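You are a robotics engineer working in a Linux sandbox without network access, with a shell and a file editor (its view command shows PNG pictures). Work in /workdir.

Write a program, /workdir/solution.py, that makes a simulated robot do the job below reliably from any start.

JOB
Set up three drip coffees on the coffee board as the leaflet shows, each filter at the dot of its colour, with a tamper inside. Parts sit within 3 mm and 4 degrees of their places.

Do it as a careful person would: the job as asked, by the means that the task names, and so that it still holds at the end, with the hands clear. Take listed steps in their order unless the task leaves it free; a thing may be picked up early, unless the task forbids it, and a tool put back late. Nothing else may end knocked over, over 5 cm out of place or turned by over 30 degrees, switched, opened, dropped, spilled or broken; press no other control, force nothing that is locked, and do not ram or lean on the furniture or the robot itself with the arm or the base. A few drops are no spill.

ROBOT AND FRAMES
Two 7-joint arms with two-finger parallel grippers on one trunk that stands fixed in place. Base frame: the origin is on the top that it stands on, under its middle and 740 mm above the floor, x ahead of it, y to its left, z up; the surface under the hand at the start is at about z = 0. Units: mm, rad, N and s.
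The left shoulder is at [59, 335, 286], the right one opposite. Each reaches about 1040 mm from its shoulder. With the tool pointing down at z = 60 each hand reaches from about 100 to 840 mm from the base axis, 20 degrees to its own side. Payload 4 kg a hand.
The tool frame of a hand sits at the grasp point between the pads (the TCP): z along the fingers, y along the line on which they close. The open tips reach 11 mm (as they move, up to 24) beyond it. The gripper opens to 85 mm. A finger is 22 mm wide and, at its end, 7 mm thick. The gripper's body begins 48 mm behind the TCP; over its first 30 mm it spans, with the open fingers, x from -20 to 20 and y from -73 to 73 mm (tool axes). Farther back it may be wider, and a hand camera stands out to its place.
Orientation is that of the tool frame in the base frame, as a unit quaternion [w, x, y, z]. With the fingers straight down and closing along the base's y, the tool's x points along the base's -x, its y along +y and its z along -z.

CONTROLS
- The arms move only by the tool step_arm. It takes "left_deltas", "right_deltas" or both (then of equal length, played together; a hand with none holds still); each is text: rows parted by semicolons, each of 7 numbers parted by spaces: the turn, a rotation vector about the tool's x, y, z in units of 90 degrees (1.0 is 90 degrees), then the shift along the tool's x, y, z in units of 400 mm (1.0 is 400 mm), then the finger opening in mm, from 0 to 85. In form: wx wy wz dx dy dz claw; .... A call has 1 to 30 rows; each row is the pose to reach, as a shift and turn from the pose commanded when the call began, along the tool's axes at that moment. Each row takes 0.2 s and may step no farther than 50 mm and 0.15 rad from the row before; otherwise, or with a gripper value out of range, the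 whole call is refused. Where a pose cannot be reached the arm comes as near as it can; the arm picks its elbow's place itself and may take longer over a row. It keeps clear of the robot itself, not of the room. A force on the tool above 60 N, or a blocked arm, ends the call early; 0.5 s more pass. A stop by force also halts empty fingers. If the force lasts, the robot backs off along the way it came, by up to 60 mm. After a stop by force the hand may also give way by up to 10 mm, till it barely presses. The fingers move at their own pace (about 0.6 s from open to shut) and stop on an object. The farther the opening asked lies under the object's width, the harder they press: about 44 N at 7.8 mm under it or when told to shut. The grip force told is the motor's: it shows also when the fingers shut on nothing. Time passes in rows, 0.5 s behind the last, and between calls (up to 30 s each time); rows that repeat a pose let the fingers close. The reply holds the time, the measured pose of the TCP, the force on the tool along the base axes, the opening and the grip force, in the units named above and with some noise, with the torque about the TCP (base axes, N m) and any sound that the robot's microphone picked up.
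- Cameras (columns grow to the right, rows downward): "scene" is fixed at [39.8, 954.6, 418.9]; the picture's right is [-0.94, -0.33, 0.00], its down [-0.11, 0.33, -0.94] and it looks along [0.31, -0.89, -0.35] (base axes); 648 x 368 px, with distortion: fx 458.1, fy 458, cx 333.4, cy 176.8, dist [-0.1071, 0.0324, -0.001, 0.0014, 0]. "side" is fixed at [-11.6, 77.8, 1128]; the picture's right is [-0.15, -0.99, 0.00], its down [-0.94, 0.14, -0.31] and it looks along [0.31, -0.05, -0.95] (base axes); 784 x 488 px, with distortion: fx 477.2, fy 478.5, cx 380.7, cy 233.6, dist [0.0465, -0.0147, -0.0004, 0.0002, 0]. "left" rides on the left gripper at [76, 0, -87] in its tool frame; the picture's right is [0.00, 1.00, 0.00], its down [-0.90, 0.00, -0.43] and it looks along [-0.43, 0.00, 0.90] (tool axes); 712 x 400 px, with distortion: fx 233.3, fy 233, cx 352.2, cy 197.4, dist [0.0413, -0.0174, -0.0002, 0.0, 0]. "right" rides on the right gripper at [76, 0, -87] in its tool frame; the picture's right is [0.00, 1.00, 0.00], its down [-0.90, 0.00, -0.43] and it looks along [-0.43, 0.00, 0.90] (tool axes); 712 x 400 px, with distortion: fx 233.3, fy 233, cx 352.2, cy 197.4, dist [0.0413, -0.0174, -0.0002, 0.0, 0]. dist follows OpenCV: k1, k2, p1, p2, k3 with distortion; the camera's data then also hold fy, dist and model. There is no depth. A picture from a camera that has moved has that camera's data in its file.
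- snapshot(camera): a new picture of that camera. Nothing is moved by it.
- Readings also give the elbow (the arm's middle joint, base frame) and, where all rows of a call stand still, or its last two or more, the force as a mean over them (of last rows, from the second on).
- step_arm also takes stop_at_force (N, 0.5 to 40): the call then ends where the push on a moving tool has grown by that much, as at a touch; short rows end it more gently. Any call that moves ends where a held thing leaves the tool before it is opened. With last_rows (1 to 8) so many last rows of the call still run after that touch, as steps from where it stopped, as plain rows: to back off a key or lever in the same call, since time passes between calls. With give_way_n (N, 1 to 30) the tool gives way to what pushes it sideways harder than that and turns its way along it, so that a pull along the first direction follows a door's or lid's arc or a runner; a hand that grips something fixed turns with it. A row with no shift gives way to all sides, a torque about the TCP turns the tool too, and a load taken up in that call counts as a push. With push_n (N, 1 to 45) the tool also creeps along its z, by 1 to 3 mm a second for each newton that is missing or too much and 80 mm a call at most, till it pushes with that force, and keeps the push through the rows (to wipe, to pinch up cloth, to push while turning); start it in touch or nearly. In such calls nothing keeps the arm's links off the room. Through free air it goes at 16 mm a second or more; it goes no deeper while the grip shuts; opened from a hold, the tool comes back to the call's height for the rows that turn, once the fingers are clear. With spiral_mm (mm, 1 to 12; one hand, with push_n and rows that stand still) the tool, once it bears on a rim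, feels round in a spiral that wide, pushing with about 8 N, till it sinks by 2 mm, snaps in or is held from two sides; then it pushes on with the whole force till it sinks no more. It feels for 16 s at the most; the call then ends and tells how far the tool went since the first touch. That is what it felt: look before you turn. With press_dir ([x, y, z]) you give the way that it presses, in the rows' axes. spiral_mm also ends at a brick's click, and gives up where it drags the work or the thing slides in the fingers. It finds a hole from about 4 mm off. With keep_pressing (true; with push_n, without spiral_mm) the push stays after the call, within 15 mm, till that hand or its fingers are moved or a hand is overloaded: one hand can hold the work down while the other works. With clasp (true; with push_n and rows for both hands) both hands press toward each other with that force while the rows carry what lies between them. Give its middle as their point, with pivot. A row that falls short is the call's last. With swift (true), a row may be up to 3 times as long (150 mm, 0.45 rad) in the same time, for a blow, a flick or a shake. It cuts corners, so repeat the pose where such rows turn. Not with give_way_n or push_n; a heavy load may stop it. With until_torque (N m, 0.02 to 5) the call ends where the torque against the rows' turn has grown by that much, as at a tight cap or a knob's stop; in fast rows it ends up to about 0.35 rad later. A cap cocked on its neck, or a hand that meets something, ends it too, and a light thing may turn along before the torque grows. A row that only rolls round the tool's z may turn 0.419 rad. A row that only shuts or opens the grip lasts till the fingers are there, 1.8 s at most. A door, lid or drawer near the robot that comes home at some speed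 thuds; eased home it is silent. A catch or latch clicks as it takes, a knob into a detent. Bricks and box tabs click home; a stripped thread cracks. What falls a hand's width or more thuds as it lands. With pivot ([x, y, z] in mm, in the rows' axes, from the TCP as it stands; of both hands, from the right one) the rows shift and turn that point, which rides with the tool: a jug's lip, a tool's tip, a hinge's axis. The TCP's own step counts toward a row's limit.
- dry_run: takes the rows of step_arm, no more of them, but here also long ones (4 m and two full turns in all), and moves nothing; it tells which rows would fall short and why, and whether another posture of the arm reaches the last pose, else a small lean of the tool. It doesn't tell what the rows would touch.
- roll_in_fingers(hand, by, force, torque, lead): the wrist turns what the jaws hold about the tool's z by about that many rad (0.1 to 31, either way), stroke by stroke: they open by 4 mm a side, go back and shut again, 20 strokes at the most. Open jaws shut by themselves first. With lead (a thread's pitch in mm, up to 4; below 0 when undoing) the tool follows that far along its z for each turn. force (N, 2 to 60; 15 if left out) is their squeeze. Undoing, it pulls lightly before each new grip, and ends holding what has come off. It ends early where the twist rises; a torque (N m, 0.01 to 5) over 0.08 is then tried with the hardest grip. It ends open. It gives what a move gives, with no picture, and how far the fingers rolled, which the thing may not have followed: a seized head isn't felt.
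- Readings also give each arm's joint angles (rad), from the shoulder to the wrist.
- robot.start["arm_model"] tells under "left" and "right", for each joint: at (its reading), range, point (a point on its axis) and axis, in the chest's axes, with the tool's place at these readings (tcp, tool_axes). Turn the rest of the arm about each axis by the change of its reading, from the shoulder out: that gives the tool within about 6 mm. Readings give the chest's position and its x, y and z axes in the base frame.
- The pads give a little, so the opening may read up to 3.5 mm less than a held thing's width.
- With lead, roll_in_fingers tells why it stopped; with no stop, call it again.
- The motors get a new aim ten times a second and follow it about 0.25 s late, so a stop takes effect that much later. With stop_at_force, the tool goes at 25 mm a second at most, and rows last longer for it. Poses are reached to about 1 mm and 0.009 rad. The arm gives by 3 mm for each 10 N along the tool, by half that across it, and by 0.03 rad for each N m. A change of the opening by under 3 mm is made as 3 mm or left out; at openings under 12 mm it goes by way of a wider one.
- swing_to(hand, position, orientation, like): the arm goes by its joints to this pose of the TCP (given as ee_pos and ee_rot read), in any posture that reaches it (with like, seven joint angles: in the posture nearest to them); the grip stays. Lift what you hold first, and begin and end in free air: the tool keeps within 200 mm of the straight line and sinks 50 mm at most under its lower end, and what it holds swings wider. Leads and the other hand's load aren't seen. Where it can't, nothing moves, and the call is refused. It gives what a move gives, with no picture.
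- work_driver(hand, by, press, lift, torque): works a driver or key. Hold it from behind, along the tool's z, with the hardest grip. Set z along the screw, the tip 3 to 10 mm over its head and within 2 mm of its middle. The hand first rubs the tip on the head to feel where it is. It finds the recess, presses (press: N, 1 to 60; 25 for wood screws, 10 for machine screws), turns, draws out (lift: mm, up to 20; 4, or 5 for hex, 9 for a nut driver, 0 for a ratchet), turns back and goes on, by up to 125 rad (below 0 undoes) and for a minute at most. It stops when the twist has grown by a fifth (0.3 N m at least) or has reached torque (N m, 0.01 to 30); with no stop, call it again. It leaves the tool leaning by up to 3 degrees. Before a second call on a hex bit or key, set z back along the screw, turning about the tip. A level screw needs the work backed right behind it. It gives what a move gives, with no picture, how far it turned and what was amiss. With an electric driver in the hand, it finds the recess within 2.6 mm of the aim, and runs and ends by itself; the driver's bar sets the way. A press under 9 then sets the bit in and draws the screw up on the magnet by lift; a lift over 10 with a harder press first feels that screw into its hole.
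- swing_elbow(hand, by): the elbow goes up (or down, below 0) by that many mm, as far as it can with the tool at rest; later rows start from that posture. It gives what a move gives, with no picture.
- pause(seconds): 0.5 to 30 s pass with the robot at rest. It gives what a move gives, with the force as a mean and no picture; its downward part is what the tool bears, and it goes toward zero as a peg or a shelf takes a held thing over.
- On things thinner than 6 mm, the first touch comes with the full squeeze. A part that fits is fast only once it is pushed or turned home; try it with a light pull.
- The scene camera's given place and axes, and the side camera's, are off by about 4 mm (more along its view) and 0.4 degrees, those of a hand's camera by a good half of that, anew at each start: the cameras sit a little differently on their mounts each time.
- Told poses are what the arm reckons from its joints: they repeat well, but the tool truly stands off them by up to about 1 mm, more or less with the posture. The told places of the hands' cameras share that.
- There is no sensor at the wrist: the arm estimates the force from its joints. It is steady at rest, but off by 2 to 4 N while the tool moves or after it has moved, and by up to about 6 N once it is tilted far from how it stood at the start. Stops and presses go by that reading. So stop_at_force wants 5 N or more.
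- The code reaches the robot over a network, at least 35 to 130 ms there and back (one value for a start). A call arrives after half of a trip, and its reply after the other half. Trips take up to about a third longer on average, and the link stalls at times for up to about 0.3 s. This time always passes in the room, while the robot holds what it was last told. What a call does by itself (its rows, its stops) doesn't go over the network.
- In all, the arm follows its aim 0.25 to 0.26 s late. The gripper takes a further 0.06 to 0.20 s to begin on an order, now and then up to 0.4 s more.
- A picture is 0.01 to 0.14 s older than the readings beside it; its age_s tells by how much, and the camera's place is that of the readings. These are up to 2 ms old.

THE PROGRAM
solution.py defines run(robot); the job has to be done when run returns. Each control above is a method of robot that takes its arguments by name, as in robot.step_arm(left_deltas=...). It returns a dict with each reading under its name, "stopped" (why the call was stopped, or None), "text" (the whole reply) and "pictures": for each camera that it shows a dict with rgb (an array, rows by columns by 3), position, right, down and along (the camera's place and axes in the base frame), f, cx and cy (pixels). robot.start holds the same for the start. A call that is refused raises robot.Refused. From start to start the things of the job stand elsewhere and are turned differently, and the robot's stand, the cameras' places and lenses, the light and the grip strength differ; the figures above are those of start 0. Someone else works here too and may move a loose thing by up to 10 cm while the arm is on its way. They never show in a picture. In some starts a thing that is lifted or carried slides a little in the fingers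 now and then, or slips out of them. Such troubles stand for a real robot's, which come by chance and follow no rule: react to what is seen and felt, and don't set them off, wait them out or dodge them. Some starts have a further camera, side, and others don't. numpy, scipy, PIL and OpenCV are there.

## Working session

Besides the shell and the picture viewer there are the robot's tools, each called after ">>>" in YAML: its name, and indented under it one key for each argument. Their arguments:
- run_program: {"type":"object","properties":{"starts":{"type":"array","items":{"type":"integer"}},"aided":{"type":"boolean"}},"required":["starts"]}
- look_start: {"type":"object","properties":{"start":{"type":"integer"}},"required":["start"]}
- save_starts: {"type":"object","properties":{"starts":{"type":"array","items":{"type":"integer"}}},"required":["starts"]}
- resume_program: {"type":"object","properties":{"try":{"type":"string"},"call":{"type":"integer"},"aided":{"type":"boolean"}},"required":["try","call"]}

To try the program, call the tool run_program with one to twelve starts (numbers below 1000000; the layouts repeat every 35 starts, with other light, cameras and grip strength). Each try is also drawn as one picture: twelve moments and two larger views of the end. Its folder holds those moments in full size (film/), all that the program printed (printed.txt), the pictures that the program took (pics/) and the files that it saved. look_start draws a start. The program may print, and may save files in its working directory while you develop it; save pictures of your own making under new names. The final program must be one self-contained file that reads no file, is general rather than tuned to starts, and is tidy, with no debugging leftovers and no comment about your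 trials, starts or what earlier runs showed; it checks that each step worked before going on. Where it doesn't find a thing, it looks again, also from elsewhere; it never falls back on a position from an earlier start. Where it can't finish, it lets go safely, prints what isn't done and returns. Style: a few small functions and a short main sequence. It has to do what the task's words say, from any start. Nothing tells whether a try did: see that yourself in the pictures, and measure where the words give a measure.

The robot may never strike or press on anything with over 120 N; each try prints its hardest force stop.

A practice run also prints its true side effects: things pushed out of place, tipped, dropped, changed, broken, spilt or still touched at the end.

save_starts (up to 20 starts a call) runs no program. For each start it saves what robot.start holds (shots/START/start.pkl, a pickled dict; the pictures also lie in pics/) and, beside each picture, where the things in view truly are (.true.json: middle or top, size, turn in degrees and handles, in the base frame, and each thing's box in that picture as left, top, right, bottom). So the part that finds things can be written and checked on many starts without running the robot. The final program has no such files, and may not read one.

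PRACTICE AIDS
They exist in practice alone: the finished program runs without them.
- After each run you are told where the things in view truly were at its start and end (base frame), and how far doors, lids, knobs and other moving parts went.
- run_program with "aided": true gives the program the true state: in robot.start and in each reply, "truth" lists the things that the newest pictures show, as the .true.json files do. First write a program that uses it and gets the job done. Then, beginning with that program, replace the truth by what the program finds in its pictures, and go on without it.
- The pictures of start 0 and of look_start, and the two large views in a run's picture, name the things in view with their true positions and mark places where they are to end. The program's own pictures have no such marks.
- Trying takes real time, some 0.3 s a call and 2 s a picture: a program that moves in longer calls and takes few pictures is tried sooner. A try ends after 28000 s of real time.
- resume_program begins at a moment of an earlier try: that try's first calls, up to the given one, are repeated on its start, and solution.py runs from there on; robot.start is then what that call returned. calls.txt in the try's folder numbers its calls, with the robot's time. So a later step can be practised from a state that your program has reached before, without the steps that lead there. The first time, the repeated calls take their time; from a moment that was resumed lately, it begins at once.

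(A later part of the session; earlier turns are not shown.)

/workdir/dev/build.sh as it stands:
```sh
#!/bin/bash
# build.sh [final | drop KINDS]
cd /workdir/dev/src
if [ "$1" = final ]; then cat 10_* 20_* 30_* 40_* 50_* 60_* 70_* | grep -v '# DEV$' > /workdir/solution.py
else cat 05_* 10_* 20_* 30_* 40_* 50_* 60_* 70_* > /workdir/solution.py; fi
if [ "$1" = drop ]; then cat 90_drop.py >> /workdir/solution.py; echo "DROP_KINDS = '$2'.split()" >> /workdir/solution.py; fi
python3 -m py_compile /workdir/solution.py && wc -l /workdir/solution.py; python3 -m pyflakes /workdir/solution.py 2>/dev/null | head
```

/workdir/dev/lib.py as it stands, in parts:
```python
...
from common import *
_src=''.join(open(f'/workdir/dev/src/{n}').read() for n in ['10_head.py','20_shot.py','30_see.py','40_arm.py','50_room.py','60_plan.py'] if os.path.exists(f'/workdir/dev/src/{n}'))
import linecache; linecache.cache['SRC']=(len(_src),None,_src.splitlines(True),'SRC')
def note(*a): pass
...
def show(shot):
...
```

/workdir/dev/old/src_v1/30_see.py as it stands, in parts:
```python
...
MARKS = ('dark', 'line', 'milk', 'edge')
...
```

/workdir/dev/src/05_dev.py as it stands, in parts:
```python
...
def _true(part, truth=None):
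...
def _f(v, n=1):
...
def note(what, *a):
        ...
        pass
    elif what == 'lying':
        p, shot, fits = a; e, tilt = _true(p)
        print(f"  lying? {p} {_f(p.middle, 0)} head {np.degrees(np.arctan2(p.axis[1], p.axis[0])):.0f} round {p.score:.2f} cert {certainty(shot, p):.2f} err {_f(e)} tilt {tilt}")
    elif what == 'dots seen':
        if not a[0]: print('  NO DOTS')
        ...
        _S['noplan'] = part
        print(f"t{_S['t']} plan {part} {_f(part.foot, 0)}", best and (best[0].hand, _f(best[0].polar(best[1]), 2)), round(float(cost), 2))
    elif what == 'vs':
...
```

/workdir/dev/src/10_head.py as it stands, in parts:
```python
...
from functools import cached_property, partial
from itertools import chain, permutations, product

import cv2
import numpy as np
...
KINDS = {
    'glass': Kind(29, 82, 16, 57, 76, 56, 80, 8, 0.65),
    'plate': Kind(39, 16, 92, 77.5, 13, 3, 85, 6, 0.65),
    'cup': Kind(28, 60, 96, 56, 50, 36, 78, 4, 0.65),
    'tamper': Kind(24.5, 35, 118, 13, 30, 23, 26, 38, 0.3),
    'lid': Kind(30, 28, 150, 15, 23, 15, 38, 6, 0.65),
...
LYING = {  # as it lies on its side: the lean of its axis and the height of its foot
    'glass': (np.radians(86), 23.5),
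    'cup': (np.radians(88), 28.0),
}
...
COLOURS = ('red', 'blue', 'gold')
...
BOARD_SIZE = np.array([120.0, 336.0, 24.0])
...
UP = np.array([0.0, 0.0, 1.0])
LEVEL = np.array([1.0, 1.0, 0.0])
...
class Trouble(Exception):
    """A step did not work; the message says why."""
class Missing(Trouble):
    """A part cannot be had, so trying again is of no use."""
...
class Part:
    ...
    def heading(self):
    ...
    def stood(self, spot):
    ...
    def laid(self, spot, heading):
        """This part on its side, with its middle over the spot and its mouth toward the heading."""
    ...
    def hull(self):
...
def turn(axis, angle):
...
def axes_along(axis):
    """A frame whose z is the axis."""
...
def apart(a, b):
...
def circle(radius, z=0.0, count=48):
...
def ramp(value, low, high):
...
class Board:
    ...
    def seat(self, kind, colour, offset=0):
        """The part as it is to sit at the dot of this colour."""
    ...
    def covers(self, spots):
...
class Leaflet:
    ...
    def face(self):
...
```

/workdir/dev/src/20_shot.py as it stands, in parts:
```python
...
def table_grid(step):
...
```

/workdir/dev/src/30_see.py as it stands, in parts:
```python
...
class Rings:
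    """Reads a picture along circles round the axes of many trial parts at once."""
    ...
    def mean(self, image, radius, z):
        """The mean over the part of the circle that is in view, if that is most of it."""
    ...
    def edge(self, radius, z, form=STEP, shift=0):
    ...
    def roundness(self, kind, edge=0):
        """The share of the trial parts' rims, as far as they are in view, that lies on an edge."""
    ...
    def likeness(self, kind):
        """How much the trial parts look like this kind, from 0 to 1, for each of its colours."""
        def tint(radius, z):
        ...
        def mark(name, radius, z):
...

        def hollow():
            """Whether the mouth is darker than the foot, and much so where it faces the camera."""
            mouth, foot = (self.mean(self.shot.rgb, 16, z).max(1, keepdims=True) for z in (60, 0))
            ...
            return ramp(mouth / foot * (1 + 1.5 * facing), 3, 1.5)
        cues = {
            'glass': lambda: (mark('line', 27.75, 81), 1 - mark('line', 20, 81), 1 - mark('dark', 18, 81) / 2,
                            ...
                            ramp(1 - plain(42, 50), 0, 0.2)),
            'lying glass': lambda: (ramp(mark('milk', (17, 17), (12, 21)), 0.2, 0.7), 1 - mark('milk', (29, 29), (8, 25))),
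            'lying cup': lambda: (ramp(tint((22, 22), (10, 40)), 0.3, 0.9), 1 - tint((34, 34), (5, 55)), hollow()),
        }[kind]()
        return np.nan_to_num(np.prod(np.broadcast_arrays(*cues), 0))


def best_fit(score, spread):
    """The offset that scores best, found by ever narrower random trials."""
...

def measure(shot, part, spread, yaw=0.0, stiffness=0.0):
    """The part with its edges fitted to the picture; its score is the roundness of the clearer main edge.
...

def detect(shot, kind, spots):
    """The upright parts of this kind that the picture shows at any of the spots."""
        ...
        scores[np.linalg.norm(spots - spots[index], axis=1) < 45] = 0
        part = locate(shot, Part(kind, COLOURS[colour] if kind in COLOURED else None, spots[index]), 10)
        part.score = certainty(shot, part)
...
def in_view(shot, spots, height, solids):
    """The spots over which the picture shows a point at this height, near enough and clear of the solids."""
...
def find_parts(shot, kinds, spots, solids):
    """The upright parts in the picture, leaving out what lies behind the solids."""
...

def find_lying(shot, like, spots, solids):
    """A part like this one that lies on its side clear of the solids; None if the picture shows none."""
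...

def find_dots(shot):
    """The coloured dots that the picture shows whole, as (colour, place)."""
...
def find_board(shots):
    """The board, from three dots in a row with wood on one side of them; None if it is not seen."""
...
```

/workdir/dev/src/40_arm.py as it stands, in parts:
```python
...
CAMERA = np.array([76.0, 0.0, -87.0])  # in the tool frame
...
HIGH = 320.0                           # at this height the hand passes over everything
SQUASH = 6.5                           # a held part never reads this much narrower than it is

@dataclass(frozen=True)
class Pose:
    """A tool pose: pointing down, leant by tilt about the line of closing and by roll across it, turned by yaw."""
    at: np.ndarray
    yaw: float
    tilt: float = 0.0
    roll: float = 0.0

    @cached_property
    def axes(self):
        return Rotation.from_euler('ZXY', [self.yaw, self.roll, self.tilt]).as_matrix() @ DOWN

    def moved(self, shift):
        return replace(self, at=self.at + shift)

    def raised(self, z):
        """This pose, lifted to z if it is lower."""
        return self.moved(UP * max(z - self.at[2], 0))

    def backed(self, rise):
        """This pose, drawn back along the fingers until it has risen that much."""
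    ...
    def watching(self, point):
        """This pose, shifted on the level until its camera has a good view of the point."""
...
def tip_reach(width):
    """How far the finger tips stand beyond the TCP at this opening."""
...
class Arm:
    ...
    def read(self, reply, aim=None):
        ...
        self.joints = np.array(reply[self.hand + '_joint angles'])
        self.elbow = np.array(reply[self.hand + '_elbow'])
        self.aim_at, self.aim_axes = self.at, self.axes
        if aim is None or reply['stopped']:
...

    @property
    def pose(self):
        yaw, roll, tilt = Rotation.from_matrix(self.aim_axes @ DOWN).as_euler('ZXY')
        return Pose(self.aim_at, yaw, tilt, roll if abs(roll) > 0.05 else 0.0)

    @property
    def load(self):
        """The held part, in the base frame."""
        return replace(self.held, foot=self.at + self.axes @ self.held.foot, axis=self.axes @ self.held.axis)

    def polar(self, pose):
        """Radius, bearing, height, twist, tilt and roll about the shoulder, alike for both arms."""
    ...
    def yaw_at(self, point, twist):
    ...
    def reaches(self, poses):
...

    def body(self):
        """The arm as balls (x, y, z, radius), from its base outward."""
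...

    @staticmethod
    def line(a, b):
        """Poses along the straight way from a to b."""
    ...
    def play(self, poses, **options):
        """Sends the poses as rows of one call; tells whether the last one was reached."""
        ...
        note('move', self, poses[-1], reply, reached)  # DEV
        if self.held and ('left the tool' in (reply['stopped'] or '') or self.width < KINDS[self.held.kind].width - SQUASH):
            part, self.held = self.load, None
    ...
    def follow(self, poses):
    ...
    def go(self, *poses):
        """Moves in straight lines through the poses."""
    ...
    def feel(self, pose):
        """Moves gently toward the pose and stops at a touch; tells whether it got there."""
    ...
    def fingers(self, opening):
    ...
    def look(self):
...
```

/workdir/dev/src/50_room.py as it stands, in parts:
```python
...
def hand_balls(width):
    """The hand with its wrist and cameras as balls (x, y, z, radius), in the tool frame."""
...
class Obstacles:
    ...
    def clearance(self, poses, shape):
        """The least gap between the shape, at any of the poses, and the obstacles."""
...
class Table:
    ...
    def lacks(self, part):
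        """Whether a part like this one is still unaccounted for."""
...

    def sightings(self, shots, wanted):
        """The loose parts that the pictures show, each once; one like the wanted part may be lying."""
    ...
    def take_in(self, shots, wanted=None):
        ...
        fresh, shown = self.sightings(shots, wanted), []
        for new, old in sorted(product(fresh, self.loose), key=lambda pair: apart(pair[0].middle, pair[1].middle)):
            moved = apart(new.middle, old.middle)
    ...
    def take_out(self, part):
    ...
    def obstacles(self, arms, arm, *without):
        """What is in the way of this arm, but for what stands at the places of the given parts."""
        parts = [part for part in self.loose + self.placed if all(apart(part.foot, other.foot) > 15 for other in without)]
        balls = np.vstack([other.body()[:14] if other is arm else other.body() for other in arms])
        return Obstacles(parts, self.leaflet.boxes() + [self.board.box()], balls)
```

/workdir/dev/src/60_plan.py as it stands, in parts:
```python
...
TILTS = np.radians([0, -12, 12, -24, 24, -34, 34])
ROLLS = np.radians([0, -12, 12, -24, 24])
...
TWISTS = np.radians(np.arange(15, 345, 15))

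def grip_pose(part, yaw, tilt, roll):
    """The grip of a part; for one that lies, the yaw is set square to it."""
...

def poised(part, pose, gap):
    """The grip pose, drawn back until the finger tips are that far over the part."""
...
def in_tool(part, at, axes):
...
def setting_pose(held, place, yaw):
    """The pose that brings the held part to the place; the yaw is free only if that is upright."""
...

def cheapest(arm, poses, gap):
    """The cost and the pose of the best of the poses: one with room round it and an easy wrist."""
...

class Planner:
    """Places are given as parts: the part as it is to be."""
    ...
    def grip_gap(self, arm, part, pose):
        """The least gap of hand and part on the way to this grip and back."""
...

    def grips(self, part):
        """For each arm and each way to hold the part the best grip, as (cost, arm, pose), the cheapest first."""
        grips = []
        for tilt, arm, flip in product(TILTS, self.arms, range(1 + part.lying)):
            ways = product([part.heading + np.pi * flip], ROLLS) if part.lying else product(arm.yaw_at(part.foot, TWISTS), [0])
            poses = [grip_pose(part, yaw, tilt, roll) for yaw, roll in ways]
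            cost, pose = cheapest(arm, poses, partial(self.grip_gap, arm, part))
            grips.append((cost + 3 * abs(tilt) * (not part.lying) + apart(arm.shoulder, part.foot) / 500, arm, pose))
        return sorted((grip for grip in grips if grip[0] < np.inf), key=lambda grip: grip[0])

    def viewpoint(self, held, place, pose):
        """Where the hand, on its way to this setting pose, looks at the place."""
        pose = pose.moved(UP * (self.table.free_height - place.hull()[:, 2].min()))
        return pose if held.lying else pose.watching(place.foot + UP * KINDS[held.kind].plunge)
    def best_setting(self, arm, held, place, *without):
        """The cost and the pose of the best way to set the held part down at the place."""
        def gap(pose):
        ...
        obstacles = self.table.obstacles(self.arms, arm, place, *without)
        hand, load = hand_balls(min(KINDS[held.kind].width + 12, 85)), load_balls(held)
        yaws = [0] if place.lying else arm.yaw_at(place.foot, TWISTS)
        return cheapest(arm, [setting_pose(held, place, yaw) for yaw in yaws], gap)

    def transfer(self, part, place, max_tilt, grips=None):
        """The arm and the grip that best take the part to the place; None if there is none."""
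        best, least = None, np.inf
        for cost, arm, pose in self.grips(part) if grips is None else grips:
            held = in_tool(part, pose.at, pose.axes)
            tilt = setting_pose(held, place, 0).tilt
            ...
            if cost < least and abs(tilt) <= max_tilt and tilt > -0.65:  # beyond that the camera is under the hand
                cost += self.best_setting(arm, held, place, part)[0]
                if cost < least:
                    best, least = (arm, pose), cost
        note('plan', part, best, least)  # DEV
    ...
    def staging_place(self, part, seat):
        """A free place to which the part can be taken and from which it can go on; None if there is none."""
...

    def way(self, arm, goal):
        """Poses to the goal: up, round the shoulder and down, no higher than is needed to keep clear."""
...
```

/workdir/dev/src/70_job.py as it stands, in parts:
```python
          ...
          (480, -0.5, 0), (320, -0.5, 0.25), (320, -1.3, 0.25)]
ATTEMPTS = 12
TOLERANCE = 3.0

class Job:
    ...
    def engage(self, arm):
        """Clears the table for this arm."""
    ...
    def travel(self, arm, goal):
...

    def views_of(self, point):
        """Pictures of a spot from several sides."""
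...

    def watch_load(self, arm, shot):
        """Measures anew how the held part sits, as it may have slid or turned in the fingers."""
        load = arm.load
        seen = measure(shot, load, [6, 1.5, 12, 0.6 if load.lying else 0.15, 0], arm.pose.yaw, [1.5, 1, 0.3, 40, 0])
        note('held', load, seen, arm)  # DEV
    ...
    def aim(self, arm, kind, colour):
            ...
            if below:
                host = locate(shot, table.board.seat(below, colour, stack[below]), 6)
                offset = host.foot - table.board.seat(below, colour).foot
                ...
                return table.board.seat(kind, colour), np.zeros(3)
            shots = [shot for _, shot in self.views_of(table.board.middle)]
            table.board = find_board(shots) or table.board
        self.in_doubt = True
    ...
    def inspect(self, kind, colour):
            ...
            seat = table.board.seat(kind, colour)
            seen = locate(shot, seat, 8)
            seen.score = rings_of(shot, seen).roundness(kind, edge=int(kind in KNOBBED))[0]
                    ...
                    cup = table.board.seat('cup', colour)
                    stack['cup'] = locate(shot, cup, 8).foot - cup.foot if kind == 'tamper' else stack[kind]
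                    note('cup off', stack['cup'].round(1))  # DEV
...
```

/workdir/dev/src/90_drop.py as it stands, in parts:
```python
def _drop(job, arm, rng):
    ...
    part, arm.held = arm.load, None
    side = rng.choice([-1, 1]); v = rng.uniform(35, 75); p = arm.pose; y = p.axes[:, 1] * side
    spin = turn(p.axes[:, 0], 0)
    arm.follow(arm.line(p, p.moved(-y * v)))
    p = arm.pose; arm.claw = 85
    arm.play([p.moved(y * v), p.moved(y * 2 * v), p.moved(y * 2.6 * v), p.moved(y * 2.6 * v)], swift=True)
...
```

```bash
cd /workdir/dev; cp -r src old/src_023; cat sub.py; cat > /tmp/e1.py <<'E'
import sys; sys.path.insert(0,'/workdir/dev')
from sub import *
sub('10_head.py',[
('''    @property
    def grip(self):
        """The point of its axis at which it is gripped."""
        kind = KINDS[self.kind]
        return self.foot + (kind.height - 30 if self.lying else kind.grip) * self.axis

''','''    @property
    def holds(self):
        """The distances from its foot at which it can be gripped."""
        kind = KINDS[self.kind]
        return (kind.height - 30, 18, kind.height - 14) if self.lying else (kind.grip,)

    @property
    def width(self):
        return 53 if self.lying else KINDS[self.kind].width

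''')])
between('30_see.py',"\n        def hollow():","        cues = {","")
sub('30_see.py',[
('''            'lying glass': lambda: (ramp(mark('milk', (17, 17), (12, 21)), 0.2, 0.7), 1 - mark('milk', (29, 29), (8, 25))),
            'lying cup': lambda: (ramp(tint((22, 22), (10, 40)), 0.3, 0.9), 1 - tint((34, 34), (5, 55)), hollow()),
''',''),
])
between('30_see.py',"def measure(","def detect(",'''def measure(shots, part, spread, yaw=0.0, stiffness=0.0):
    """The part with its edges fitted to the pictures; its score is the roundness of the clearer main edge.

    spread bounds the shifts ahead, sideways and up, the lean ahead and the turn; stiffness holds each back."""
    def poses(offsets):
        spin = Rotation.from_rotvec(offsets[:, 3:] @ level.T[1:]).as_matrix()
        return pivot + spin @ (part.foot - pivot) + offsets[:, :3] @ level.T, spin @ axes_along(part.axis)

    def score(offsets):
        outline = sum(Rings(shot, *poses(offsets)).outline(part.look) for shot in shots)
        return outline - 0.03 * np.log1p((offsets * stiffness) ** 2).sum(1)
    level, pivot = turn(UP, yaw), part.foot + part.holds[0] * part.axis
    feet, frames = poses(best_fit(score, spread)[None])
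    score = max(Rings(shots[-1], feet, frames).roundness(part.look, edge)[0] for edge in (0, 1))
    return replace(part, foot=feet[0], axis=frames[0, :, 2], score=score)


def locate(shots, part, reach):
    """Measures a part that rests on something level, within reach of where it is thought to be."""
    return measure(shots, part, [reach, reach, 0, 0, reach / 30 * part.lying])


def rings_of(shot, part):
    return Rings(shot, part.foot[None], axes_along(part.axis))


def agreement(shots, part):
    return np.mean([rings_of(shot, part).outline(part.look) for shot in shots])


def certainty(shot, part):
    """How surely the picture shows this measured part, from 0 to 1."""
    if part.lying:
        return ramp(agreement([shot], part), 0.2, 0.8)
    rings, colour = rings_of(shot, part), COLOURS.index(part.colour) if part.colour else 0
    return rings.roundness(part.kind)[0] ** 2 * rings.likeness(part.kind)[0, colour]


''')
between('30_see.py',"def find_lying(","def find_dots(",'''def find_trace(shot, like, spots, solids):
    """The spot that shows most of a cup's colour or of a glass's milk, clear of the solids; None if there is none."""
    image, layer, size = (shot.tints, COLOURS.index(like.colour), 20) if like.colour else (shot.marks, MARKS.index('milk'), 8)
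    height = LYING[like.kind][1]
    spots = in_view(shot, spots, height, solids)
    scores = np.nan_to_num(Rings(shot, spots).mean(image, size, height)[:, layer]) if len(spots) else np.zeros(1)
    if scores.max() < 0.5:
        return None
    return spots[(np.linalg.norm(spots - spots[scores.argmax()], axis=1) < 45) & (scores > 0.9 * scores.max())].mean(0)


def find_fallen(shots, like, trace):
    """A part like this one at its trace, standing or lying as fits the pictures best; None if it is not there."""
    ways = circle(1 if like.colour else 24, 0, 12)
    trials = [like.stood(trace)] + [like.laid(trace + way, np.arctan2(way[1], way[0])) for way in ways]
    part = max((locate(shots, trial, 14) for trial in trials), key=partial(agreement, shots))
    note('fallen', part, shots, trace)  # DEV
    return locate(shots, part, 4) if agreement(shots, part) > 0.6 else None


''')
sub('30_see.py',[("part = locate(shot, Part(kind","part = locate([shot], Part(kind")])
between('40_arm.py',"    def body(self):","    @staticmethod",'''    def pillar(self, parked):
        """The arm's base and, if it is parked, its upper arm, as balls (x, y, z, radius)."""
        heights = np.arange(0, self.shoulder[2] + parked * self.lengths[0], 22)
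        return np.array([(*self.shoulder[:2], z, 52 if z < self.shoulder[2] else 62) for z in heights])

''')
sub('40_arm.py',[("        self.elbow = np.array(reply[self.hand + '_elbow'])\n",""),
("self.width < KINDS[self.held.kind].width - SQUASH","self.width < self.held.width - SQUASH")])
between('50_room.py',"    def sightings(","        for new, old in",'''    def spots(self):
        """Where a loose part may rest."""
        spots = table_grid(4)
        spots[self.board.covers(spots), 2] = BOARD_SIZE[2]
        return spots

    def solids(self, parts):
        """The outlines of the leaflet, of the stacks and of these parts."""
        return [self.leaflet.face()] + [part.hull() for part in self.placed + parts]

    def sightings(self, shots):
        """The upright loose parts that the pictures show, each once."""
        kinds = [kind for kind in KINDS if any(kind not in stack for stack in self.stacks.values())]
        solids, seen = self.solids([part for part in self.loose if part.lying]), []
        found = [part for shot in shots for part in find_parts(shot, kinds, self.spots(), solids)]
        for part in sorted(found, key=lambda part: -part.score):
            if all(apart(part.foot, other.foot) > 45 for other in seen):
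                seen.append(part)
        return seen

    def take_in(self, shots):
        """Brings the loose parts up to date; returns those of them that the pictures show."""
        fresh, shown = self.sightings(shots), []
''')
sub('50_room.py',[('''        """What is in the way of this arm, but for what stands at the places of the given parts."""''','''        """What is in this arm's way once the other is parked, but for what stands where the given parts are."""'''),
("np.vstack([other.body()[:14] if other is arm else other.body() for other in arms])","np.vstack([other.pillar(parked=other is not arm) for other in arms])")])
between('60_plan.py',"def grip_pose(","def poised(",'''@dataclass(frozen=True)
class Grip:
    """A way to take a part; for one that lies, the yaw is counted from its heading."""
    arm: Arm
    hold: float
    yaw: float
    tilt: float
    roll: float

    def pose(self, part):
        kind, yaw = KINDS[part.kind], self.yaw
        overlap = (kind.grip - kind.tips - 9 * abs(np.sin(self.tilt))) / np.cos(self.tilt)
        if part.lying:
            overlap, yaw = 13 - 16 * abs(self.roll), yaw + part.heading
        pose = Pose(part.foot + self.hold * part.axis, yaw, self.tilt, self.roll)
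        return pose.moved(pose.axes[:, 2] * (overlap - tip_reach(part.width)))


''')
between('60_plan.py',"def cheapest(","class Planner",'''def pose_cost(arm, pose, gap):
    """Low for a pose with room round it and an easy wrist."""
    return 10 * np.exp(-gap / 6) + 0.15 * abs(arm.polar(pose)[3] - 0.5) + 4 * abs(pose.roll) if gap > 2 else np.inf


''')
between('60_plan.py',"    def grips(self, part):","    def viewpoint(",'''    def grips(self, part):
        """For each arm and each way to hold the part the best grip, as (cost, grip), the cheapest first."""
        def priced(grip):
            pose = grip.pose(part)
            cost = pose_cost(grip.arm, pose, self.grip_gap(grip.arm, part, pose)) + abs(grip.hold - part.holds[0]) / 15
            return cost + 3 * abs(grip.tilt) * (not part.lying) + apart(grip.arm.shoulder, part.foot) / 500, grip
        grips = []
        for arm, hold, tilt, flip in product(self.arms, part.holds, TILTS, range(1 + part.lying)):
            ways = product([np.pi * flip], ROLLS) if part.lying else product(arm.yaw_at(part.foot, TWISTS), [0])
            grips.append(min((priced(Grip(arm, hold, yaw, tilt, roll)) for yaw, roll in ways), key=itemgetter(0)))
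        return sorted((grip for grip in grips if grip[0] < np.inf), key=itemgetter(0))

''')
sub('60_plan.py',[
("hand_balls(min(KINDS[held.kind].width + 12, 85))","hand_balls(min(held.width + 12, 85))"),
('''        return cheapest(arm, [setting_pose(held, place, yaw) for yaw in yaws], gap)
''','''        poses = [setting_pose(held, place, yaw) for yaw in yaws]
        return min(((pose_cost(arm, pose, gap(pose)), pose) for pose in poses), key=itemgetter(0))
'''),
('"""The arm and the grip that best take the part to the place;','"""The grip that best takes the part to the place;'),
('''        for cost, arm, pose in self.grips(part) if grips is None else grips:
''','''        for cost, grip in self.grips(part) if grips is None else grips:
            pose = grip.pose(part)
'''),
("self.best_setting(arm, held, place, part)[0]","self.best_setting(grip.arm, held, place, part)[0]"),
("best, least = (arm, pose), cost","best, least = grip, cost"),
('''    def way(self, arm, goal):''','''    def outlooks(self, point, height, tilt):
        """Arms and poses for pictures of a point from up to three sides."""
        arms = sorted(self.arms, key=lambda arm: (not arm.held, apart(arm.shoulder, point)))
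        for twists in np.array_split(TWISTS, 3):
            for arm, twist in product(arms, twists):
                pose = Pose(point * LEVEL + UP * height, arm.yaw_at(point, twist), tilt).watching(point)
                if arm.reaches([pose]) and self.table.obstacles(self.arms, arm).clearance([pose], hand_balls(85)) > 20:
                    yield arm, pose
                    break

    def way(self, arm, goal):'''),
])
sub('10_head.py',[("from itertools import chain, permutations, product\n","from itertools import chain, permutations, product\nfrom operator import itemgetter\n")])
between('70_job.py',"    def views_of(","    def watch_load(",'''    def views_of(self, point, height=HIGH, tilt=0.0):
        """Pictures of a point from several sides."""
        for arm, pose in self.planner.outlooks(point, height, tilt):
            self.engage(arm)
            arm.claw = arm.claw if arm.held else 85
            self.travel(arm, pose)
            yield arm.look()

    def follow_trace(self, shot, like):
        """Looks closely at anything in the picture that may be a fallen part like this one."""
        table = self.table
        trace = find_trace(shot, like, table.spots(), table.solids(table.loose))
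        shots = [] if trace is None else list(self.views_of(trace, table.free_height + 50, SLANT))
        part = shots and find_fallen(shots, like, trace)
        if part and all(apart(part.middle, other.middle) > 35 for other in table.loose):
            table.loose.append(part)

    def find(self, seat):
        """The nearest loose part for this seat; if one has gone missing, the table is searched for it first."""
        table, hint, self.last_seen = self.table, self.last_seen, None
        if hint is not None or not any(map(seat.is_like, table.loose)):
            sweeps = (shot for _, shot in chain(self.sweep(0.35), self.sweep(1.9)))
            for shot in chain(() if hint is None else self.views_of(hint), sweeps):
                if seat.kind in LYING and table.lacks(seat):
                    self.follow_trace(shot, seat)
                table.take_in([shot])
                if not table.lacks(seat):
                    break
        known = list(filter(seat.is_like, table.loose))
        if not known:
            raise Missing(f'the {seat} was not found')
        return min(known, key=lambda part: apart(part.foot, seat.foot))

    def approach(self, part, grip):
        """Comes down over the part, looking twice; tells whether the planned grip still holds."""
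        table, arm, pose, planned, shots = self.table, grip.arm, grip.pose(part), part.top, []
        self.engage(arm)
        arm.claw = part.opening
        self.travel(arm, pose.backed(table.free_height + 25 - pose.at[2]))
        for near in (False, True):
            if near:
                arm.go(poised(part, pose, 12))
            note('tag', 'near' if near else 'far', part)  # DEV
            shots.append(arm.look())
            part.score = 0
            shown = part not in table.loose or part in table.take_in(shots[-1:])
            seen = locate(shots, part, 8) if part.lying else locate(shots[-1:], part, 4)
            if not shown and certainty(shots[-1], seen) < 0.25:
                table.loose.remove(part)
                self.last_seen = part.foot
                arm.go(pose.backed(table.free_height))
                raise Trouble(f'the {part} is not where it was')
            part.foot, part.axis = seen.foot, seen.axis
            note('vs', 'near' if near else 'far', part, arm)  # DEV
            pose = grip.pose(part)
            if apart(part.top, planned) > 8 or self.planner.grip_gap(arm, part, pose) < 0:
                return False
        return True

    def take(self, part, grip):
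        """Takes the part from just above it and lifts it clear."""
        arm, pose = grip.arm, grip.pose(part)
        above = poised(part, pose, 4)
        arm.go(above)
        if arm.feel(pose):
            arm.fingers(part.width - 10)
            note('tag', 'grip', part)  # DEV
            seen = measure([arm.look()], part, [6, 6, 0, 0, 0], pose.yaw, [1, 1, 0, 0, 0])
            note('vs', 'grip', seen, arm)  # DEV
            if -SQUASH < arm.width - part.width < (5 if part.lying else 2.5) and seen.score > 0.25:
                self.table.take_out(part)
                arm.held = in_tool(seen, arm.at, arm.axes)
                return arm.go(pose.backed(max(self.table.free_height - part.hull()[:, 2].min(), 10)))
            arm.fingers(part.opening)
        arm.go(above, above.backed(30))
        raise Trouble(f'the {part} was not gripped')

    def fetch(self, part, place, max_tilt):
        """Picks the part up for that place; returns the arm, or None if no grip serves both places."""
        for _ in range(ATTEMPTS):
            grip = self.planner.transfer(part, place, max_tilt)
            if not grip:
                return None
            if self.approach(part, grip):
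                self.take(part, grip)
                return grip.arm
        raise Trouble(f'the {part} does not stay put')

''')
sub('70_job.py',[("seen = measure(shot, load,","seen = measure([shot], load,"),("host = locate(shot,","host = locate([shot],"),
("            shots = [shot for _, shot in self.views_of(table.board.middle)]\n            table.board = find_board(shots) or table.board","            table.board = find_board(list(self.views_of(table.board.middle))) or table.board"),
("seen = locate(shot, seat, 8)","seen = locate([shot], seat, 8)"),("locate(shot, cup, 8)","locate([shot], cup, 8)"),
("ATTEMPTS = 12\n","SLANT = -0.5  # the hand's tilt for a look at the side of a thing\nATTEMPTS = 12\n")])
sub('05_dev.py',[("best and (best[0].hand, _f(best[0].polar(best[1]), 2))","best and (best.arm.hand, _f(best.arm.polar(best.pose(part)), 2), best.hold)")])
between('05_dev.py',"    elif what == 'lying':","    elif what == 'dots seen':",'''    elif what == 'fallen':
        p, shots, trace = a; e, tilt = _true(p)
        open('events.jsonl', 'a').write(_json.dumps(['fallen', len(_LOG) - 1, len(shots), p.kind, p.colour, trace.tolist()]) + '\\n')
        print(f"  fallen? {p} lying {p.lying} {_f(p.middle, 0)} head {np.degrees(p.heading):.0f} agree {_f([agreement([s], p) for s in shots], 2)} err {_f(e)} tilt {tilt}")
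''')
E
python3 /tmp/e1.py && ./build.sh; python3 - <<'E'
import sys; sys.path.insert(0,'/workdir/dev')
from lib import *
for t in (-0.5,0.5):
    p=Pose(np.array([0,0,168.]),0,t).watching(np.zeros(3)); print(t,p.at, p.at+p.axes@CAMERA)
E
cat t_cover.py | cut -c1-240
```

```text
def sub(p, pairs):
    p='/workdir/dev/src/'+p
    s=open(p).read()
    for a,b in pairs:
        assert s.count(a)==1,(p,a,s.count(a))
        s=s.replace(a,b)
    open(p,'w').write(s)
def between(p,a,b,new):
    p='/workdir/dev/src/'+p
    s=open(p).read(); i=s.index(a); j=s.index(b,i) if b else len(s)
    open(p,'w').write(s[:i]+new+s[j:])
1529 /workdir/solution.py
-0.5 [-33.73376073   0.         168.        ] [-142.1400573     0.          207.91334195]
0.5 [143.81036363   0.         168.        ] [118.82411079   0.         280.78602382]
from lib import *
import re,types,time,sys,collections
from multiprocessing import Pool
def world(run):
    txt=open(f'/workdir/runs/{run}/printed.txt').read().split('\n'); k=[i for i,x in enumerate(txt) if x.startswith('board')][0]
    n=[float(x) for x in re.findall(r'-?\d+\.?\d*',txt[k])]
    T=Table(); T.board=Board(np.array(n[:3]),np.radians(n[3]),COLOURS); T.leaflet=Leaflet(np.array(n[4:7]),np.radians(n[7]))
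    for c,kind,x,y in re.findall(r'(red |blue |gold |)(\w+) \[(-?\d+) (-?\d+)\]',txt[k+1]): T.loose.append(Part(kind,c.strip() or None,np.array([float(x),float(y),0])))
    robot=types.SimpleNamespace(start=load(int(run.split('start')[1])%35)); arms=[Arm(robot,'left'),Arm(robot,'right')]
    for a in arms:
        p=a.from_polar(350,1.25); a.at=a.aim_at=p.at; a.axes=a.aim_axes=p.axes; a.elbow=a.from_polar(120,1.25,680).at
    return T,Planner(T,arms)
def work(a):
    run,seed=a; rng=np.random.default_rng(seed); T,P=world(run); kind=('glass','cup')[seed%2]; t0=time.time()
    done=STEPS.index(kind)*3+rng.integers(3)
    for (kk,c) in list(product(STEPS,COLOURS))[:done]:
        seat=T.board.seat(kk,c); T.loose.remove(min((p for p in T.loose if p.is_like(seat)),key=lambda p:apart(p.foot,seat.foot))); T.stacks[c][kk]=np.zeros(3)
    seat=T.board.seat(kind,COLOURS[done%3]); part=min((p for p in T.loose if p.is_like(seat)),key=lambda p:apart(p.foot,seat.foot)); T.loose.remove(part)
    O=T.obstacles(P.arms,None)
    for _ in range(300):
        a=rng.uniform(0,2*np.pi); q=part.laid(part.foot+rng.uniform(40,110)*np.array([np.cos(a),np.sin(a),0]),a+rng.normal()*0.6)
        if O.gaps(np.linspace(q.foot+20*q.axis,q.top-20*q.axis,3)*LEVEL+UP*20).min()>26 and 60<q.middle[0]<720 and abs(q.middle[1])<680: break
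    if rng.random()<0.5:
        d=np.cross(UP,q.axis)*rng.choice([-2,2])
        for _ in range(40):
            n=replace(q,foot=q.foot+d)
            if O.gaps(np.linspace(n.foot+20*n.axis,n.top-20*n.axis,3)*LEVEL+UP*24).min()<26 or n.middle[0]<60: break
            q=n
    T.loose.append(q); steps=[]
    for _ in range(5):
        near=sorted((p for p in T.loose if p.kind in STEPS),key=lambda p:apart(p.middle,q.middle))
        for o in (p for p in near if apart(p.middle,q.middle)<140):
            pl=P.staging_place(o,T.board.seat(o.kind,o.colour or 'blue'))
            if pl: break
        if not pl: steps.append('FAIL'); break
        T.loose.remove(o); T.loose.append(pl)
        steps.append('neighbour' if o is not q else 'relay' if pl.lying else 'up')
        if o is q: q=pl
        if not q.lying: break
    else: steps.append('LOOP')
    im=None; best=None
    if steps[-1]!='up':
        G=[(P.grip_gap(arm,q,grip_pose(q,q.heading+np.pi*f,t,r)),arm.hand,f,round(t,2)) for t,arm,f,r in product(TILTS,P.arms,(0,1),ROLLS)]; best=max(G); best=(round(best[0],1),)+best[1:]
        im=np.full((260,260,3),255,np.uint8); px=lambda X:np.int32(130-(np.asarray(X)[...,[1,0]]-q.middle[[1,0]])*0.6)
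        B=lambda b:cv2.convexHull(px(b[0]+(np.array(list(product((-1,1),repeat=3)))*b[2])@b[1].T))
        for b in T.leaflet.boxes()+[T.board.box()]+MAST_BOXES: cv2.polylines(im,[B(b)],True,(120,80,0),1)
        for p in T.loose+T.placed: cv2.polylines(im,[cv2.convexHull(px(p.hull()))],True,(255,0,0) if p is q else (0,0,0),1); cv2.putText(im,p.kind[0],tuple(px(p.top)),0,.4,(0,0,255))
        for a in P.arms: cv2.circle(im,tuple(px(a.shoulder)),31,(0,150,0),1)
        cv2.putText(im,str(best[0]),(2,12),0,.45,(255,0,255)); im[0]=im[:,0]=0
    return run,kind,tuple(steps),q.middle.round(),round(np.degrees(q.heading)),best,im,round(time.time()-t0)
if __name__=='__main__':
    runs=[os.path.basename(d) for d in sorted(glob.glob('/workdir/runs/01[18]_*'))]
    R=Pool(2).map(work,[(r,i*10+s) for i,r in enumerate(runs) for s in range(int(sys.argv[1]))],1)
    print(collections.Counter((k,s) for _,k,s,*_ in R), 'time',np.percentile([r[-1] for r in R],[50,90,100]))
    for r in R:
        if r[2][-1]!='up': print(*r[:6])
    save('c',grid([r[6] for r in R if r[6] is not None][:18],6))
```

```bash
cd /workdir/dev; export OMP_NUM_THREADS=1 OPENBLAS_NUM_THREADS=1; sed -i 's/grip_pose(q,q.heading+np.pi\*f,t,r)/Grip(arm,h,np.pi*f,t,r).pose(q)/; s/for t,arm,f,r in product(TILTS,P.arms,(0,1),ROLLS)/for t,arm,f,r,h in product(TILTS,P.arms,(0,1),ROLLS,q.holds)/' t_cover.py; python3 - <<'E'
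from t_cover import *
for run,m,h,old in (('023_start7',[515,177,0],23,[459,119]),('023_start21',[601,311,0],-50,[542,379])):
    T,P=world(run); part=min(T.loose,key=lambda p:apart(p.foot,old)); T.loose.remove(part)
    if 'start7' in run:
        pl=min(T.loose,key=lambda p:apart(p.foot,[498,235])); pl.foot=np.array([484,267,0.])
    q=part.laid(np.array(m,float),np.radians(h)); T.loose.append(q); t0=time.time()
    G=P.grips(q); print([(round(c,1),g.arm.hand,g.hold,round(g.yaw,1),round(g.tilt,2),round(g.roll,2)) for c,g in G[:4]],time.time()-t0)
    pl=P.staging_place(q,T.board.seat('glass','red')); print(pl and (pl.foot,pl.lying),time.time()-t0)
    print([(a.hand,a.polar(p).round(2)) for a,p in P.outlooks(q.middle,168,-0.5)])
E
timeout 550 python3 t_cover.py 4
```

```text
[(np.float64(4.4), 'left', 18, 0.0, np.float64(-0.21), np.float64(0.0)), (np.float64(4.4), 'left', 18, 0.0, np.float64(0.0), np.float64(0.0)), (np.float64(4.4), 'left', 18, 0.0, np.float64(0.21), np.float64(0.0)), (np.float64(4.7), 'right', 18, 0.0, np.float64(-0.21), np.float64(0.0))] 0.29700398445129395
(array([150., -10.,   0.]), False) 1.0013158321380615
[('left', array([ 4.6491e+02, -3.3000e-01,  1.6800e+02,  2.7000e-01, -5.0000e-01,
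        0.0000e+00])), ('left', array([ 4.913e+02, -3.500e-01,  1.680e+02,  2.380e+00, -5.000e-01,
        0.000e+00])), ('left', array([ 4.8811e+02, -3.0000e-01,  1.6800e+02,  4.1600e+00, -5.0000e-01,
        0.0000e+00]))]
[(np.float64(9.4), 'left', 18, 3.1, np.float64(0.59), np.float64(0.42)), (np.float64(11.6), 'left', 18, 3.1, np.float64(0.42), np.float64(0.42))] 0.22545647621154785
(array([179.63952397,  21.81633575,  23.5       ]), True) 0.8997442722320557
[('left', array([ 5.4147e+02, -1.0000e-02,  1.6800e+02,  4.6800e+00, -5.0000e-01,
        0.0000e+00]))]
Counter({('glass', ('up',)): 36, ('cup', ('up',)): 29, ('cup', ('relay', 'up')): 8, ('glass', ('FAIL',)): 2, ('glass', ('relay', 'up')): 2, ('cup', ('neighbour', 'FAIL')): 1, ('cup', ('neighbour', 'up')): 1, ('cup', ('FAIL',)): 1}) time [1. 2. 7.]
011_start0 glass ('FAIL',) [ 99. 261.  26.] -155 (np.float64(-6.2), 'right', 1, np.float64(0.59))
018_start16 cup ('neighbour', 'FAIL') [ 93. -11.  29.] 70 (np.float64(-3.8), 'right', 1, np.float64(-0.59))
018_start21 glass ('FAIL',) [641. 320.  26.] 16 (np.float64(-5.5), 'left', 0, np.float64(0.0))
018_start7 cup ('FAIL',) [ 72. -27.  29.] 94 (np.float64(-12.2), 'left', 0, np.float64(-0.42))
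```

```bash
cd /workdir/dev; python3 - <<'E'
from sub import *
sub('90_drop.py',[("    arm.follow(arm.line(p, p.moved(-y * v)))\n","    arm.play(arm.line(p, p.moved(-y * v)))\n"),("rng.uniform(35, 75)","rng.uniform(30, 65)")])
E
./build.sh drop "glass cup"
```

```text
1582 /workdir/solution.py
```

>>> run_program:
  starts: [7,21,3,14]
  aided: true

```text
start 7: the program ran to its end; ended at 489 s after 236 calls; force stops 0; side effects: none; picture: runs/024_start7/film.png
truly, at the start (base frame, mm): small coffee glass middle [198.0, 83.0, 41.0], turned 102.0 degrees; red drip plate middle [497.0, 235.0, 8.0], turned 176.0 degrees; red filter cup middle [462.0, -204.0, 30.0], turned -122.0 degrees; coffee tamper middle [252.0, -520.0, 18.0], turned 68.0 degrees; red filter lid middle [284.0, -334.0, 14.0], turned -11.0 degrees; small coffee glass middle [272.0, 269.0, 41.0], turned 166.0 degrees; blue drip plate middle [428.0, 422.0, 8.0], turned 159.0 degrees; blue filter cup middle [111.0, -113.0, 30.0], turned 46.0 degrees; coffee tamper middle [344.0, -532.0, 18.0], turned 141.0 degrees; blue filter lid middle [500.0, -537.0, 14.0], turned -130.0 degrees; small coffee glass middle [458.0, 120.0, 41.0], turned -17.0 degrees; gold drip plate middle [289.0, 416.0, 8.0], turned 43.0 degrees; gold filter cup middle [333.0, -234.0, 30.0], turned -109.0 degrees; coffee tamper middle [628.0, -334.0, 18.0], turned -155.0 degrees; gold filter lid middle [407.0, -334.0, 14.0], turned 133.0 degrees; leaflet middle [632.0, -50.0, 133.0], turned -89.0 degrees
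truly, at the end (base frame, mm): small coffee glass middle [180.0, 50.0, 41.0], turned 65.0 degrees; red drip plate middle [498.0, 236.0, 8.0], turned 177.0 degrees; red filter cup middle [511.0, -401.0, 30.0], turned -55.0 degrees; coffee tamper middle [252.0, -520.0, 18.0], turned 68.0 degrees; red filter lid middle [284.0, -334.0, 14.0], turned -11.0 degrees; small coffee glass middle [272.0, 269.0, 41.0], turned 166.0 degrees; blue drip plate middle [428.0, 422.0, 8.0], turned 159.0 degrees; blue filter cup middle [174.0, -50.0, 30.0], turned 50.0 degrees; coffee tamper middle [344.0, -532.0, 18.0], turned 141.0 degrees; blue filter lid middle [500.0, -537.0, 14.0], turned -130.0 degrees; small coffee glass middle [457.0, 188.0, 41.0], turned -13.0 degrees; gold filter cup middle [340.0, -213.0, 30.0], turned -107.0 degrees; coffee tamper middle [628.0, -334.0, 18.0], turned -155.0 degrees; gold filter lid middle [407.0, -334.0, 14.0], turned 133.0 degrees
ROPPED gold cup [333 -233 117]
  t482.6 NEW gold cup [339 -213 0] 0.67 err [-0.7 -0.1 0.0]
TRUTH []
UPRIGHT gold cup after 0
Not done: glass at the red dot, glass at the blue dot, glass at the gold dot, plate at the red dot, plate at the blue dot, plate at the gold dot, cup at the red dot, cup at the blue dot, cup at the gold dot, tamper at the red dot, tamper at the blue dot, tamper at the gold dot, lid at the red dot, lid at the blue dot, lid at the gold dot
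robot time 489.3 wall 750 cpu 70
                                                                                                                                                                                                                                                                                                                                                                                                                                                                                                                                                                                                                                                                                                                                                                                                                                                                                                                                                                                                                                                                                                                                                                                                                                                                                                                                                                                                                                                                                                                                                                                                                                                                                                                                                                                                                                                                                                                                                                                                                                                                                .

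start 21: the program ran to its end; ended at 450 s after 238 calls; force stops 0; side effects: ph cup red was dropped, not set down; ph cup blue was dropped, not set down; ph glass was dropped, not set down; ph glass was dropped, not set down; picture: runs/024_start21/film.png
truly, at the start (base frame, mm): small coffee glass middle [191.0, 150.0, 41.0], turned -175.0 degrees; red drip plate middle [378.0, 366.0, 8.0], turned -31.0 degrees; red filter cup middle [452.0, 125.0, 30.0], turned 71.0 degrees; coffee tamper middle [322.0, -257.0, 18.0], turned 29.0 degrees; red filter lid middle [208.0, -35.0, 14.0], turned 142.0 degrees; small coffee glass middle [505.0, 474.0, 41.0], turned 179.0 degrees; blue drip plate middle [88.0, 210.0, 8.0], turned 18.0 degrees; blue filter cup middle [435.0, -235.0, 30.0], turned -159.0 degrees; coffee tamper middle [527.0, -298.0, 18.0], turned 2.0 degrees; blue filter lid middle [468.0, 18.0, 14.0], turned -143.0 degrees; small coffee glass middle [542.0, 379.0, 41.0], turned 46.0 degrees; gold drip plate middle [326.0, 535.0, 8.0], turned -32.0 degrees; gold filter cup middle [461.0, -140.0, 30.0], turned 38.0 degrees; coffee tamper middle [641.0, -344.0, 18.0], turned -143.0 degrees; gold filter lid middle [268.0, -383.0, 14.0], turned 64.0 degrees; leaflet middle [640.0, 74.0, 133.0], turned -89.0 degrees
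truly, at the end (base frame, mm): small coffee glass middle [191.0, 150.0, 41.0], turned -175.0 degrees; red drip plate middle [365.0, 373.0, 8.0], turned -38.0 degrees; red filter cup middle [454.0, 205.0, 30.0], turned 67.0 degrees; coffee tamper middle [322.0, -257.0, 18.0], turned 29.0 degrees; red filter lid middle [208.0, -35.0, 14.0], turned 142.0 degrees; small coffee glass middle [451.0, 472.0, 41.0], turned -132.0 degrees; blue drip plate middle [88.0, 210.0, 8.0], turned 18.0 degrees; blue filter cup middle [480.0, -205.0, 30.0], turned -163.0 degrees; coffee tamper middle [527.0, -298.0, 18.0], turned 2.0 degrees; blue filter lid middle [468.0, 18.0, 14.0], turned -143.0 degrees; small coffee glass middle [420.0, -372.0, 41.0], turned -129.0 degrees; gold drip plate middle [326.0, 535.0, 8.0], turned -32.0 degrees; gold filter cup middle [423.0, -103.0, 30.0], turned 18.0 degrees; coffee tamper middle [641.0, -344.0, 18.0], turned -143.0 degrees; gold filter lid middle [268.0, -383.0, 14.0], turned 64.0 degrees
ROPPED gold cup [460 -140 118]
  t441.9 NEW gold cup [421 -103 0] 0.75 err [-1.5 -0.2 0.0]
TRUTH []
UPRIGHT gold cup after 0
Not done: glass at the red dot, glass at the blue dot, glass at the gold dot, plate at the red dot, plate at the blue dot, plate at the gold dot, cup at the red dot, cup at the blue dot, cup at the gold dot, tamper at the red dot, tamper at the blue dot, tamper at the gold dot, lid at the red dot, lid at the blue dot, lid at the gold dot
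robot time 449.8 wall 703 cpu 69
                                                                                                                                                                                                                                                                                                                                                                                                                                                                                                                                                                                                                                                                                                                                                                                                                                                                                                                                                                                                                                                                                                                                                                                                                                                                                                                                                                                                                                                                                                                                                                                                                                                                                                                                                                                                                                                                                                                                                                                                                                                                                .

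start 3: the program ran to its end; ended at 525 s after 269 calls; force stops 0; side effects: ph cup blue was dropped, not set down; ph glass was dropped, not set down; ph cup gold was dropped, not set down; ph glass was dropped, not set down; picture: runs/024_start3/film.png
truly, at the start (base frame, mm): small coffee glass middle [370.0, 311.0, 41.0], turned -109.0 degrees; red drip plate middle [186.0, 348.0, 8.0], turned -133.0 degrees; red filter cup middle [423.0, -519.0, 30.0], turned 140.0 degrees; coffee tamper middle [271.0, -369.0, 18.0], turned -114.0 degrees; red filter lid middle [594.0, -412.0, 14.0], turned -122.0 degrees; small coffee glass middle [466.0, 447.0, 41.0], turned -81.0 degrees; blue drip plate middle [514.0, 318.0, 8.0], turned -65.0 degrees; blue filter cup middle [156.0, 10.0, 30.0], turned 128.0 degrees; coffee tamper middle [443.0, -416.0, 18.0], turned -41.0 degrees; blue filter lid middle [308.0, -278.0, 14.0], turned 107.0 degrees; small coffee glass middle [153.0, 179.0, 41.0], turned -15.0 degrees; gold drip plate middle [468.0, 149.0, 8.0], turned -141.0 degrees; gold filter cup middle [217.0, -258.0, 30.0], turned 163.0 degrees; coffee tamper middle [521.0, -256.0, 18.0], turned -92.0 degrees; gold filter lid middle [247.0, -465.0, 14.0], turned -162.0 degrees; leaflet middle [654.0, 19.0, 133.0], turned -88.0 degrees
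truly, at the end (base frame, mm): small coffee glass middle [361.0, 259.0, 41.0], turned 114.0 degrees; red drip plate middle [186.0, 348.0, 8.0], turned -133.0 degrees; red filter cup middle [509.0, -476.0, 30.0], turned 142.0 degrees; coffee tamper middle [271.0, -372.0, 18.0], turned -115.0 degrees; red filter lid middle [594.0, -412.0, 14.0], turned -122.0 degrees; small coffee glass middle [507.0, 406.0, 41.0], turned -74.0 degrees; blue drip plate middle [514.0, 318.0, 8.0], turned -65.0 degrees; blue filter cup middle [185.0, 116.0, 30.0], turned 119.0 degrees; coffee tamper middle [443.0, -416.0, 18.0], turned -41.0 degrees; blue filter lid middle [321.0, -280.0, 14.0], turned 106.0 degrees; small coffee glass middle [153.0, 179.0, 41.0], turned -15.0 degrees; gold drip plate middle [468.0, 149.0, 8.0], turned -141.0 degrees; gold filter cup middle [480.0, -11.0, 30.0], turned -68.0 degrees; coffee tamper middle [521.0, -256.0, 18.0], turned -92.0 degrees; gold filter lid middle [247.0, -465.0, 14.0], turned -162.0 degrees
1.9 0.5 0.9] tilt 0 tool tilt 1.12
  over gold cup [-0.1 -0.0 8.5]
  seated gold cup [0.2 -0.3 1.2]
UPRIGHT gold cup after 2
Not done: glass at the red dot, glass at the blue dot, glass at the gold dot, plate at the red dot, plate at the blue dot, plate at the gold dot, cup at the red dot, cup at the blue dot, cup at the gold dot, tamper at the red dot, tamper at the blue dot, tamper at the gold dot, lid at the red dot, lid at the blue dot, lid at the gold dot
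robot time 524.6 wall 826 cpu 77
                                                                                                                                                                                                                                                                                                                                                                                                                                                                                                                                                                                                                                                                                                                                                                                                                                                                                                                                                                                                                                                                                                                                                                                                                                                                                                                                                                                                                                                                                                                                                                                                                                                                                                                                                                                                                                                                                                                                                                                                                                                                                .

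start 14: the program ran to its end; ended at 487 s after 238 calls; force stops 0; side effects: ph cup red was dropped, not set down; ph glass was dropped, not set down; ph glass was dropped, not set down; picture: runs/024_start14/film.png
truly, at the start (base frame, mm): small coffee glass middle [166.0, 111.0, 41.0], turned 126.0 degrees; red drip plate middle [458.0, 429.0, 8.0], turned 180.0 degrees; red filter cup middle [399.0, -52.0, 30.0], turned -169.0 degrees; coffee tamper middle [182.0, -231.0, 18.0], turned 139.0 degrees; red filter lid middle [225.0, -47.0, 14.0], turned 164.0 degrees; small coffee glass middle [399.0, 529.0, 41.0], turned -32.0 degrees; blue drip plate middle [462.0, 304.0, 8.0], turned 12.0 degrees; blue filter cup middle [129.0, -108.0, 30.0], turned -61.0 degrees; coffee tamper middle [331.0, -165.0, 18.0], turned 48.0 degrees; blue filter lid middle [588.0, -92.0, 14.0], turned -4.0 degrees; small coffee glass middle [218.0, 383.0, 41.0], turned -122.0 degrees; gold drip plate middle [54.0, 482.0, 8.0], turned 156.0 degrees; gold filter cup middle [477.0, 122.0, 30.0], turned -32.0 degrees; coffee tamper middle [499.0, -43.0, 18.0], turned -109.0 degrees; gold filter lid middle [448.0, -199.0, 14.0], turned 3.0 degrees; leaflet middle [649.0, 226.0, 133.0], turned -89.0 degrees
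truly, at the end (base frame, mm): small coffee glass middle [166.0, 111.0, 41.0], turned 126.0 degrees; red drip plate middle [458.0, 429.0, 8.0], turned 180.0 degrees; red filter cup middle [480.0, 168.0, 30.0], turned 75.0 degrees; coffee tamper middle [182.0, -231.0, 18.0], turned 139.0 degrees; red filter lid middle [225.0, -47.0, 14.0], turned 164.0 degrees; small coffee glass middle [607.0, -192.0, 41.0], turned -146.0 degrees; blue drip plate middle [462.0, 304.0, 8.0], turned 12.0 degrees; blue filter cup middle [112.0, -89.0, 30.0], turned -95.0 degrees; coffee tamper middle [331.0, -165.0, 18.0], turned 48.0 degrees; blue filter lid middle [588.0, -92.0, 14.0], turned -4.0 degrees; small coffee glass middle [390.0, 441.0, 41.0], turned -178.0 degrees; gold drip plate middle [54.0, 482.0, 8.0], turned 156.0 degrees; gold filter cup middle [448.0, -131.0, 30.0], turned -98.0 degrees; coffee tamper middle [519.0, -43.0, 18.0], turned -152.0 degrees; gold filter lid middle [448.0, -199.0, 14.0], turned 3.0 degrees
0.52 0.00 0.00]', 50) 0.85
  far gold cup score 0.68 err [-1.2 0.1 0.0] tilt 0
before drop: the gold cup is not where it was
Not done: glass at the red dot, glass at the blue dot, glass at the gold dot, plate at the red dot, plate at the blue dot, plate at the gold dot, cup at the red dot, cup at the blue dot, cup at the gold dot, tamper at the red dot, tamper at the blue dot, tamper at the gold dot, lid at the red dot, lid at the blue dot, lid at the gold dot
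robot time 486.9 wall 744 cpu 71
                                                                                                                                                                                                                                                                                                                                                                                                                                                                                                                                                                                                                                                                                                                                                                                                                                                                                                                                                                                                                                                                                                                                                                                                                                                                                                                                                                                                                                                                                                                                                                                                                                                                                                                                                                                                                                                                                                                                                                                                                                                                                .
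```

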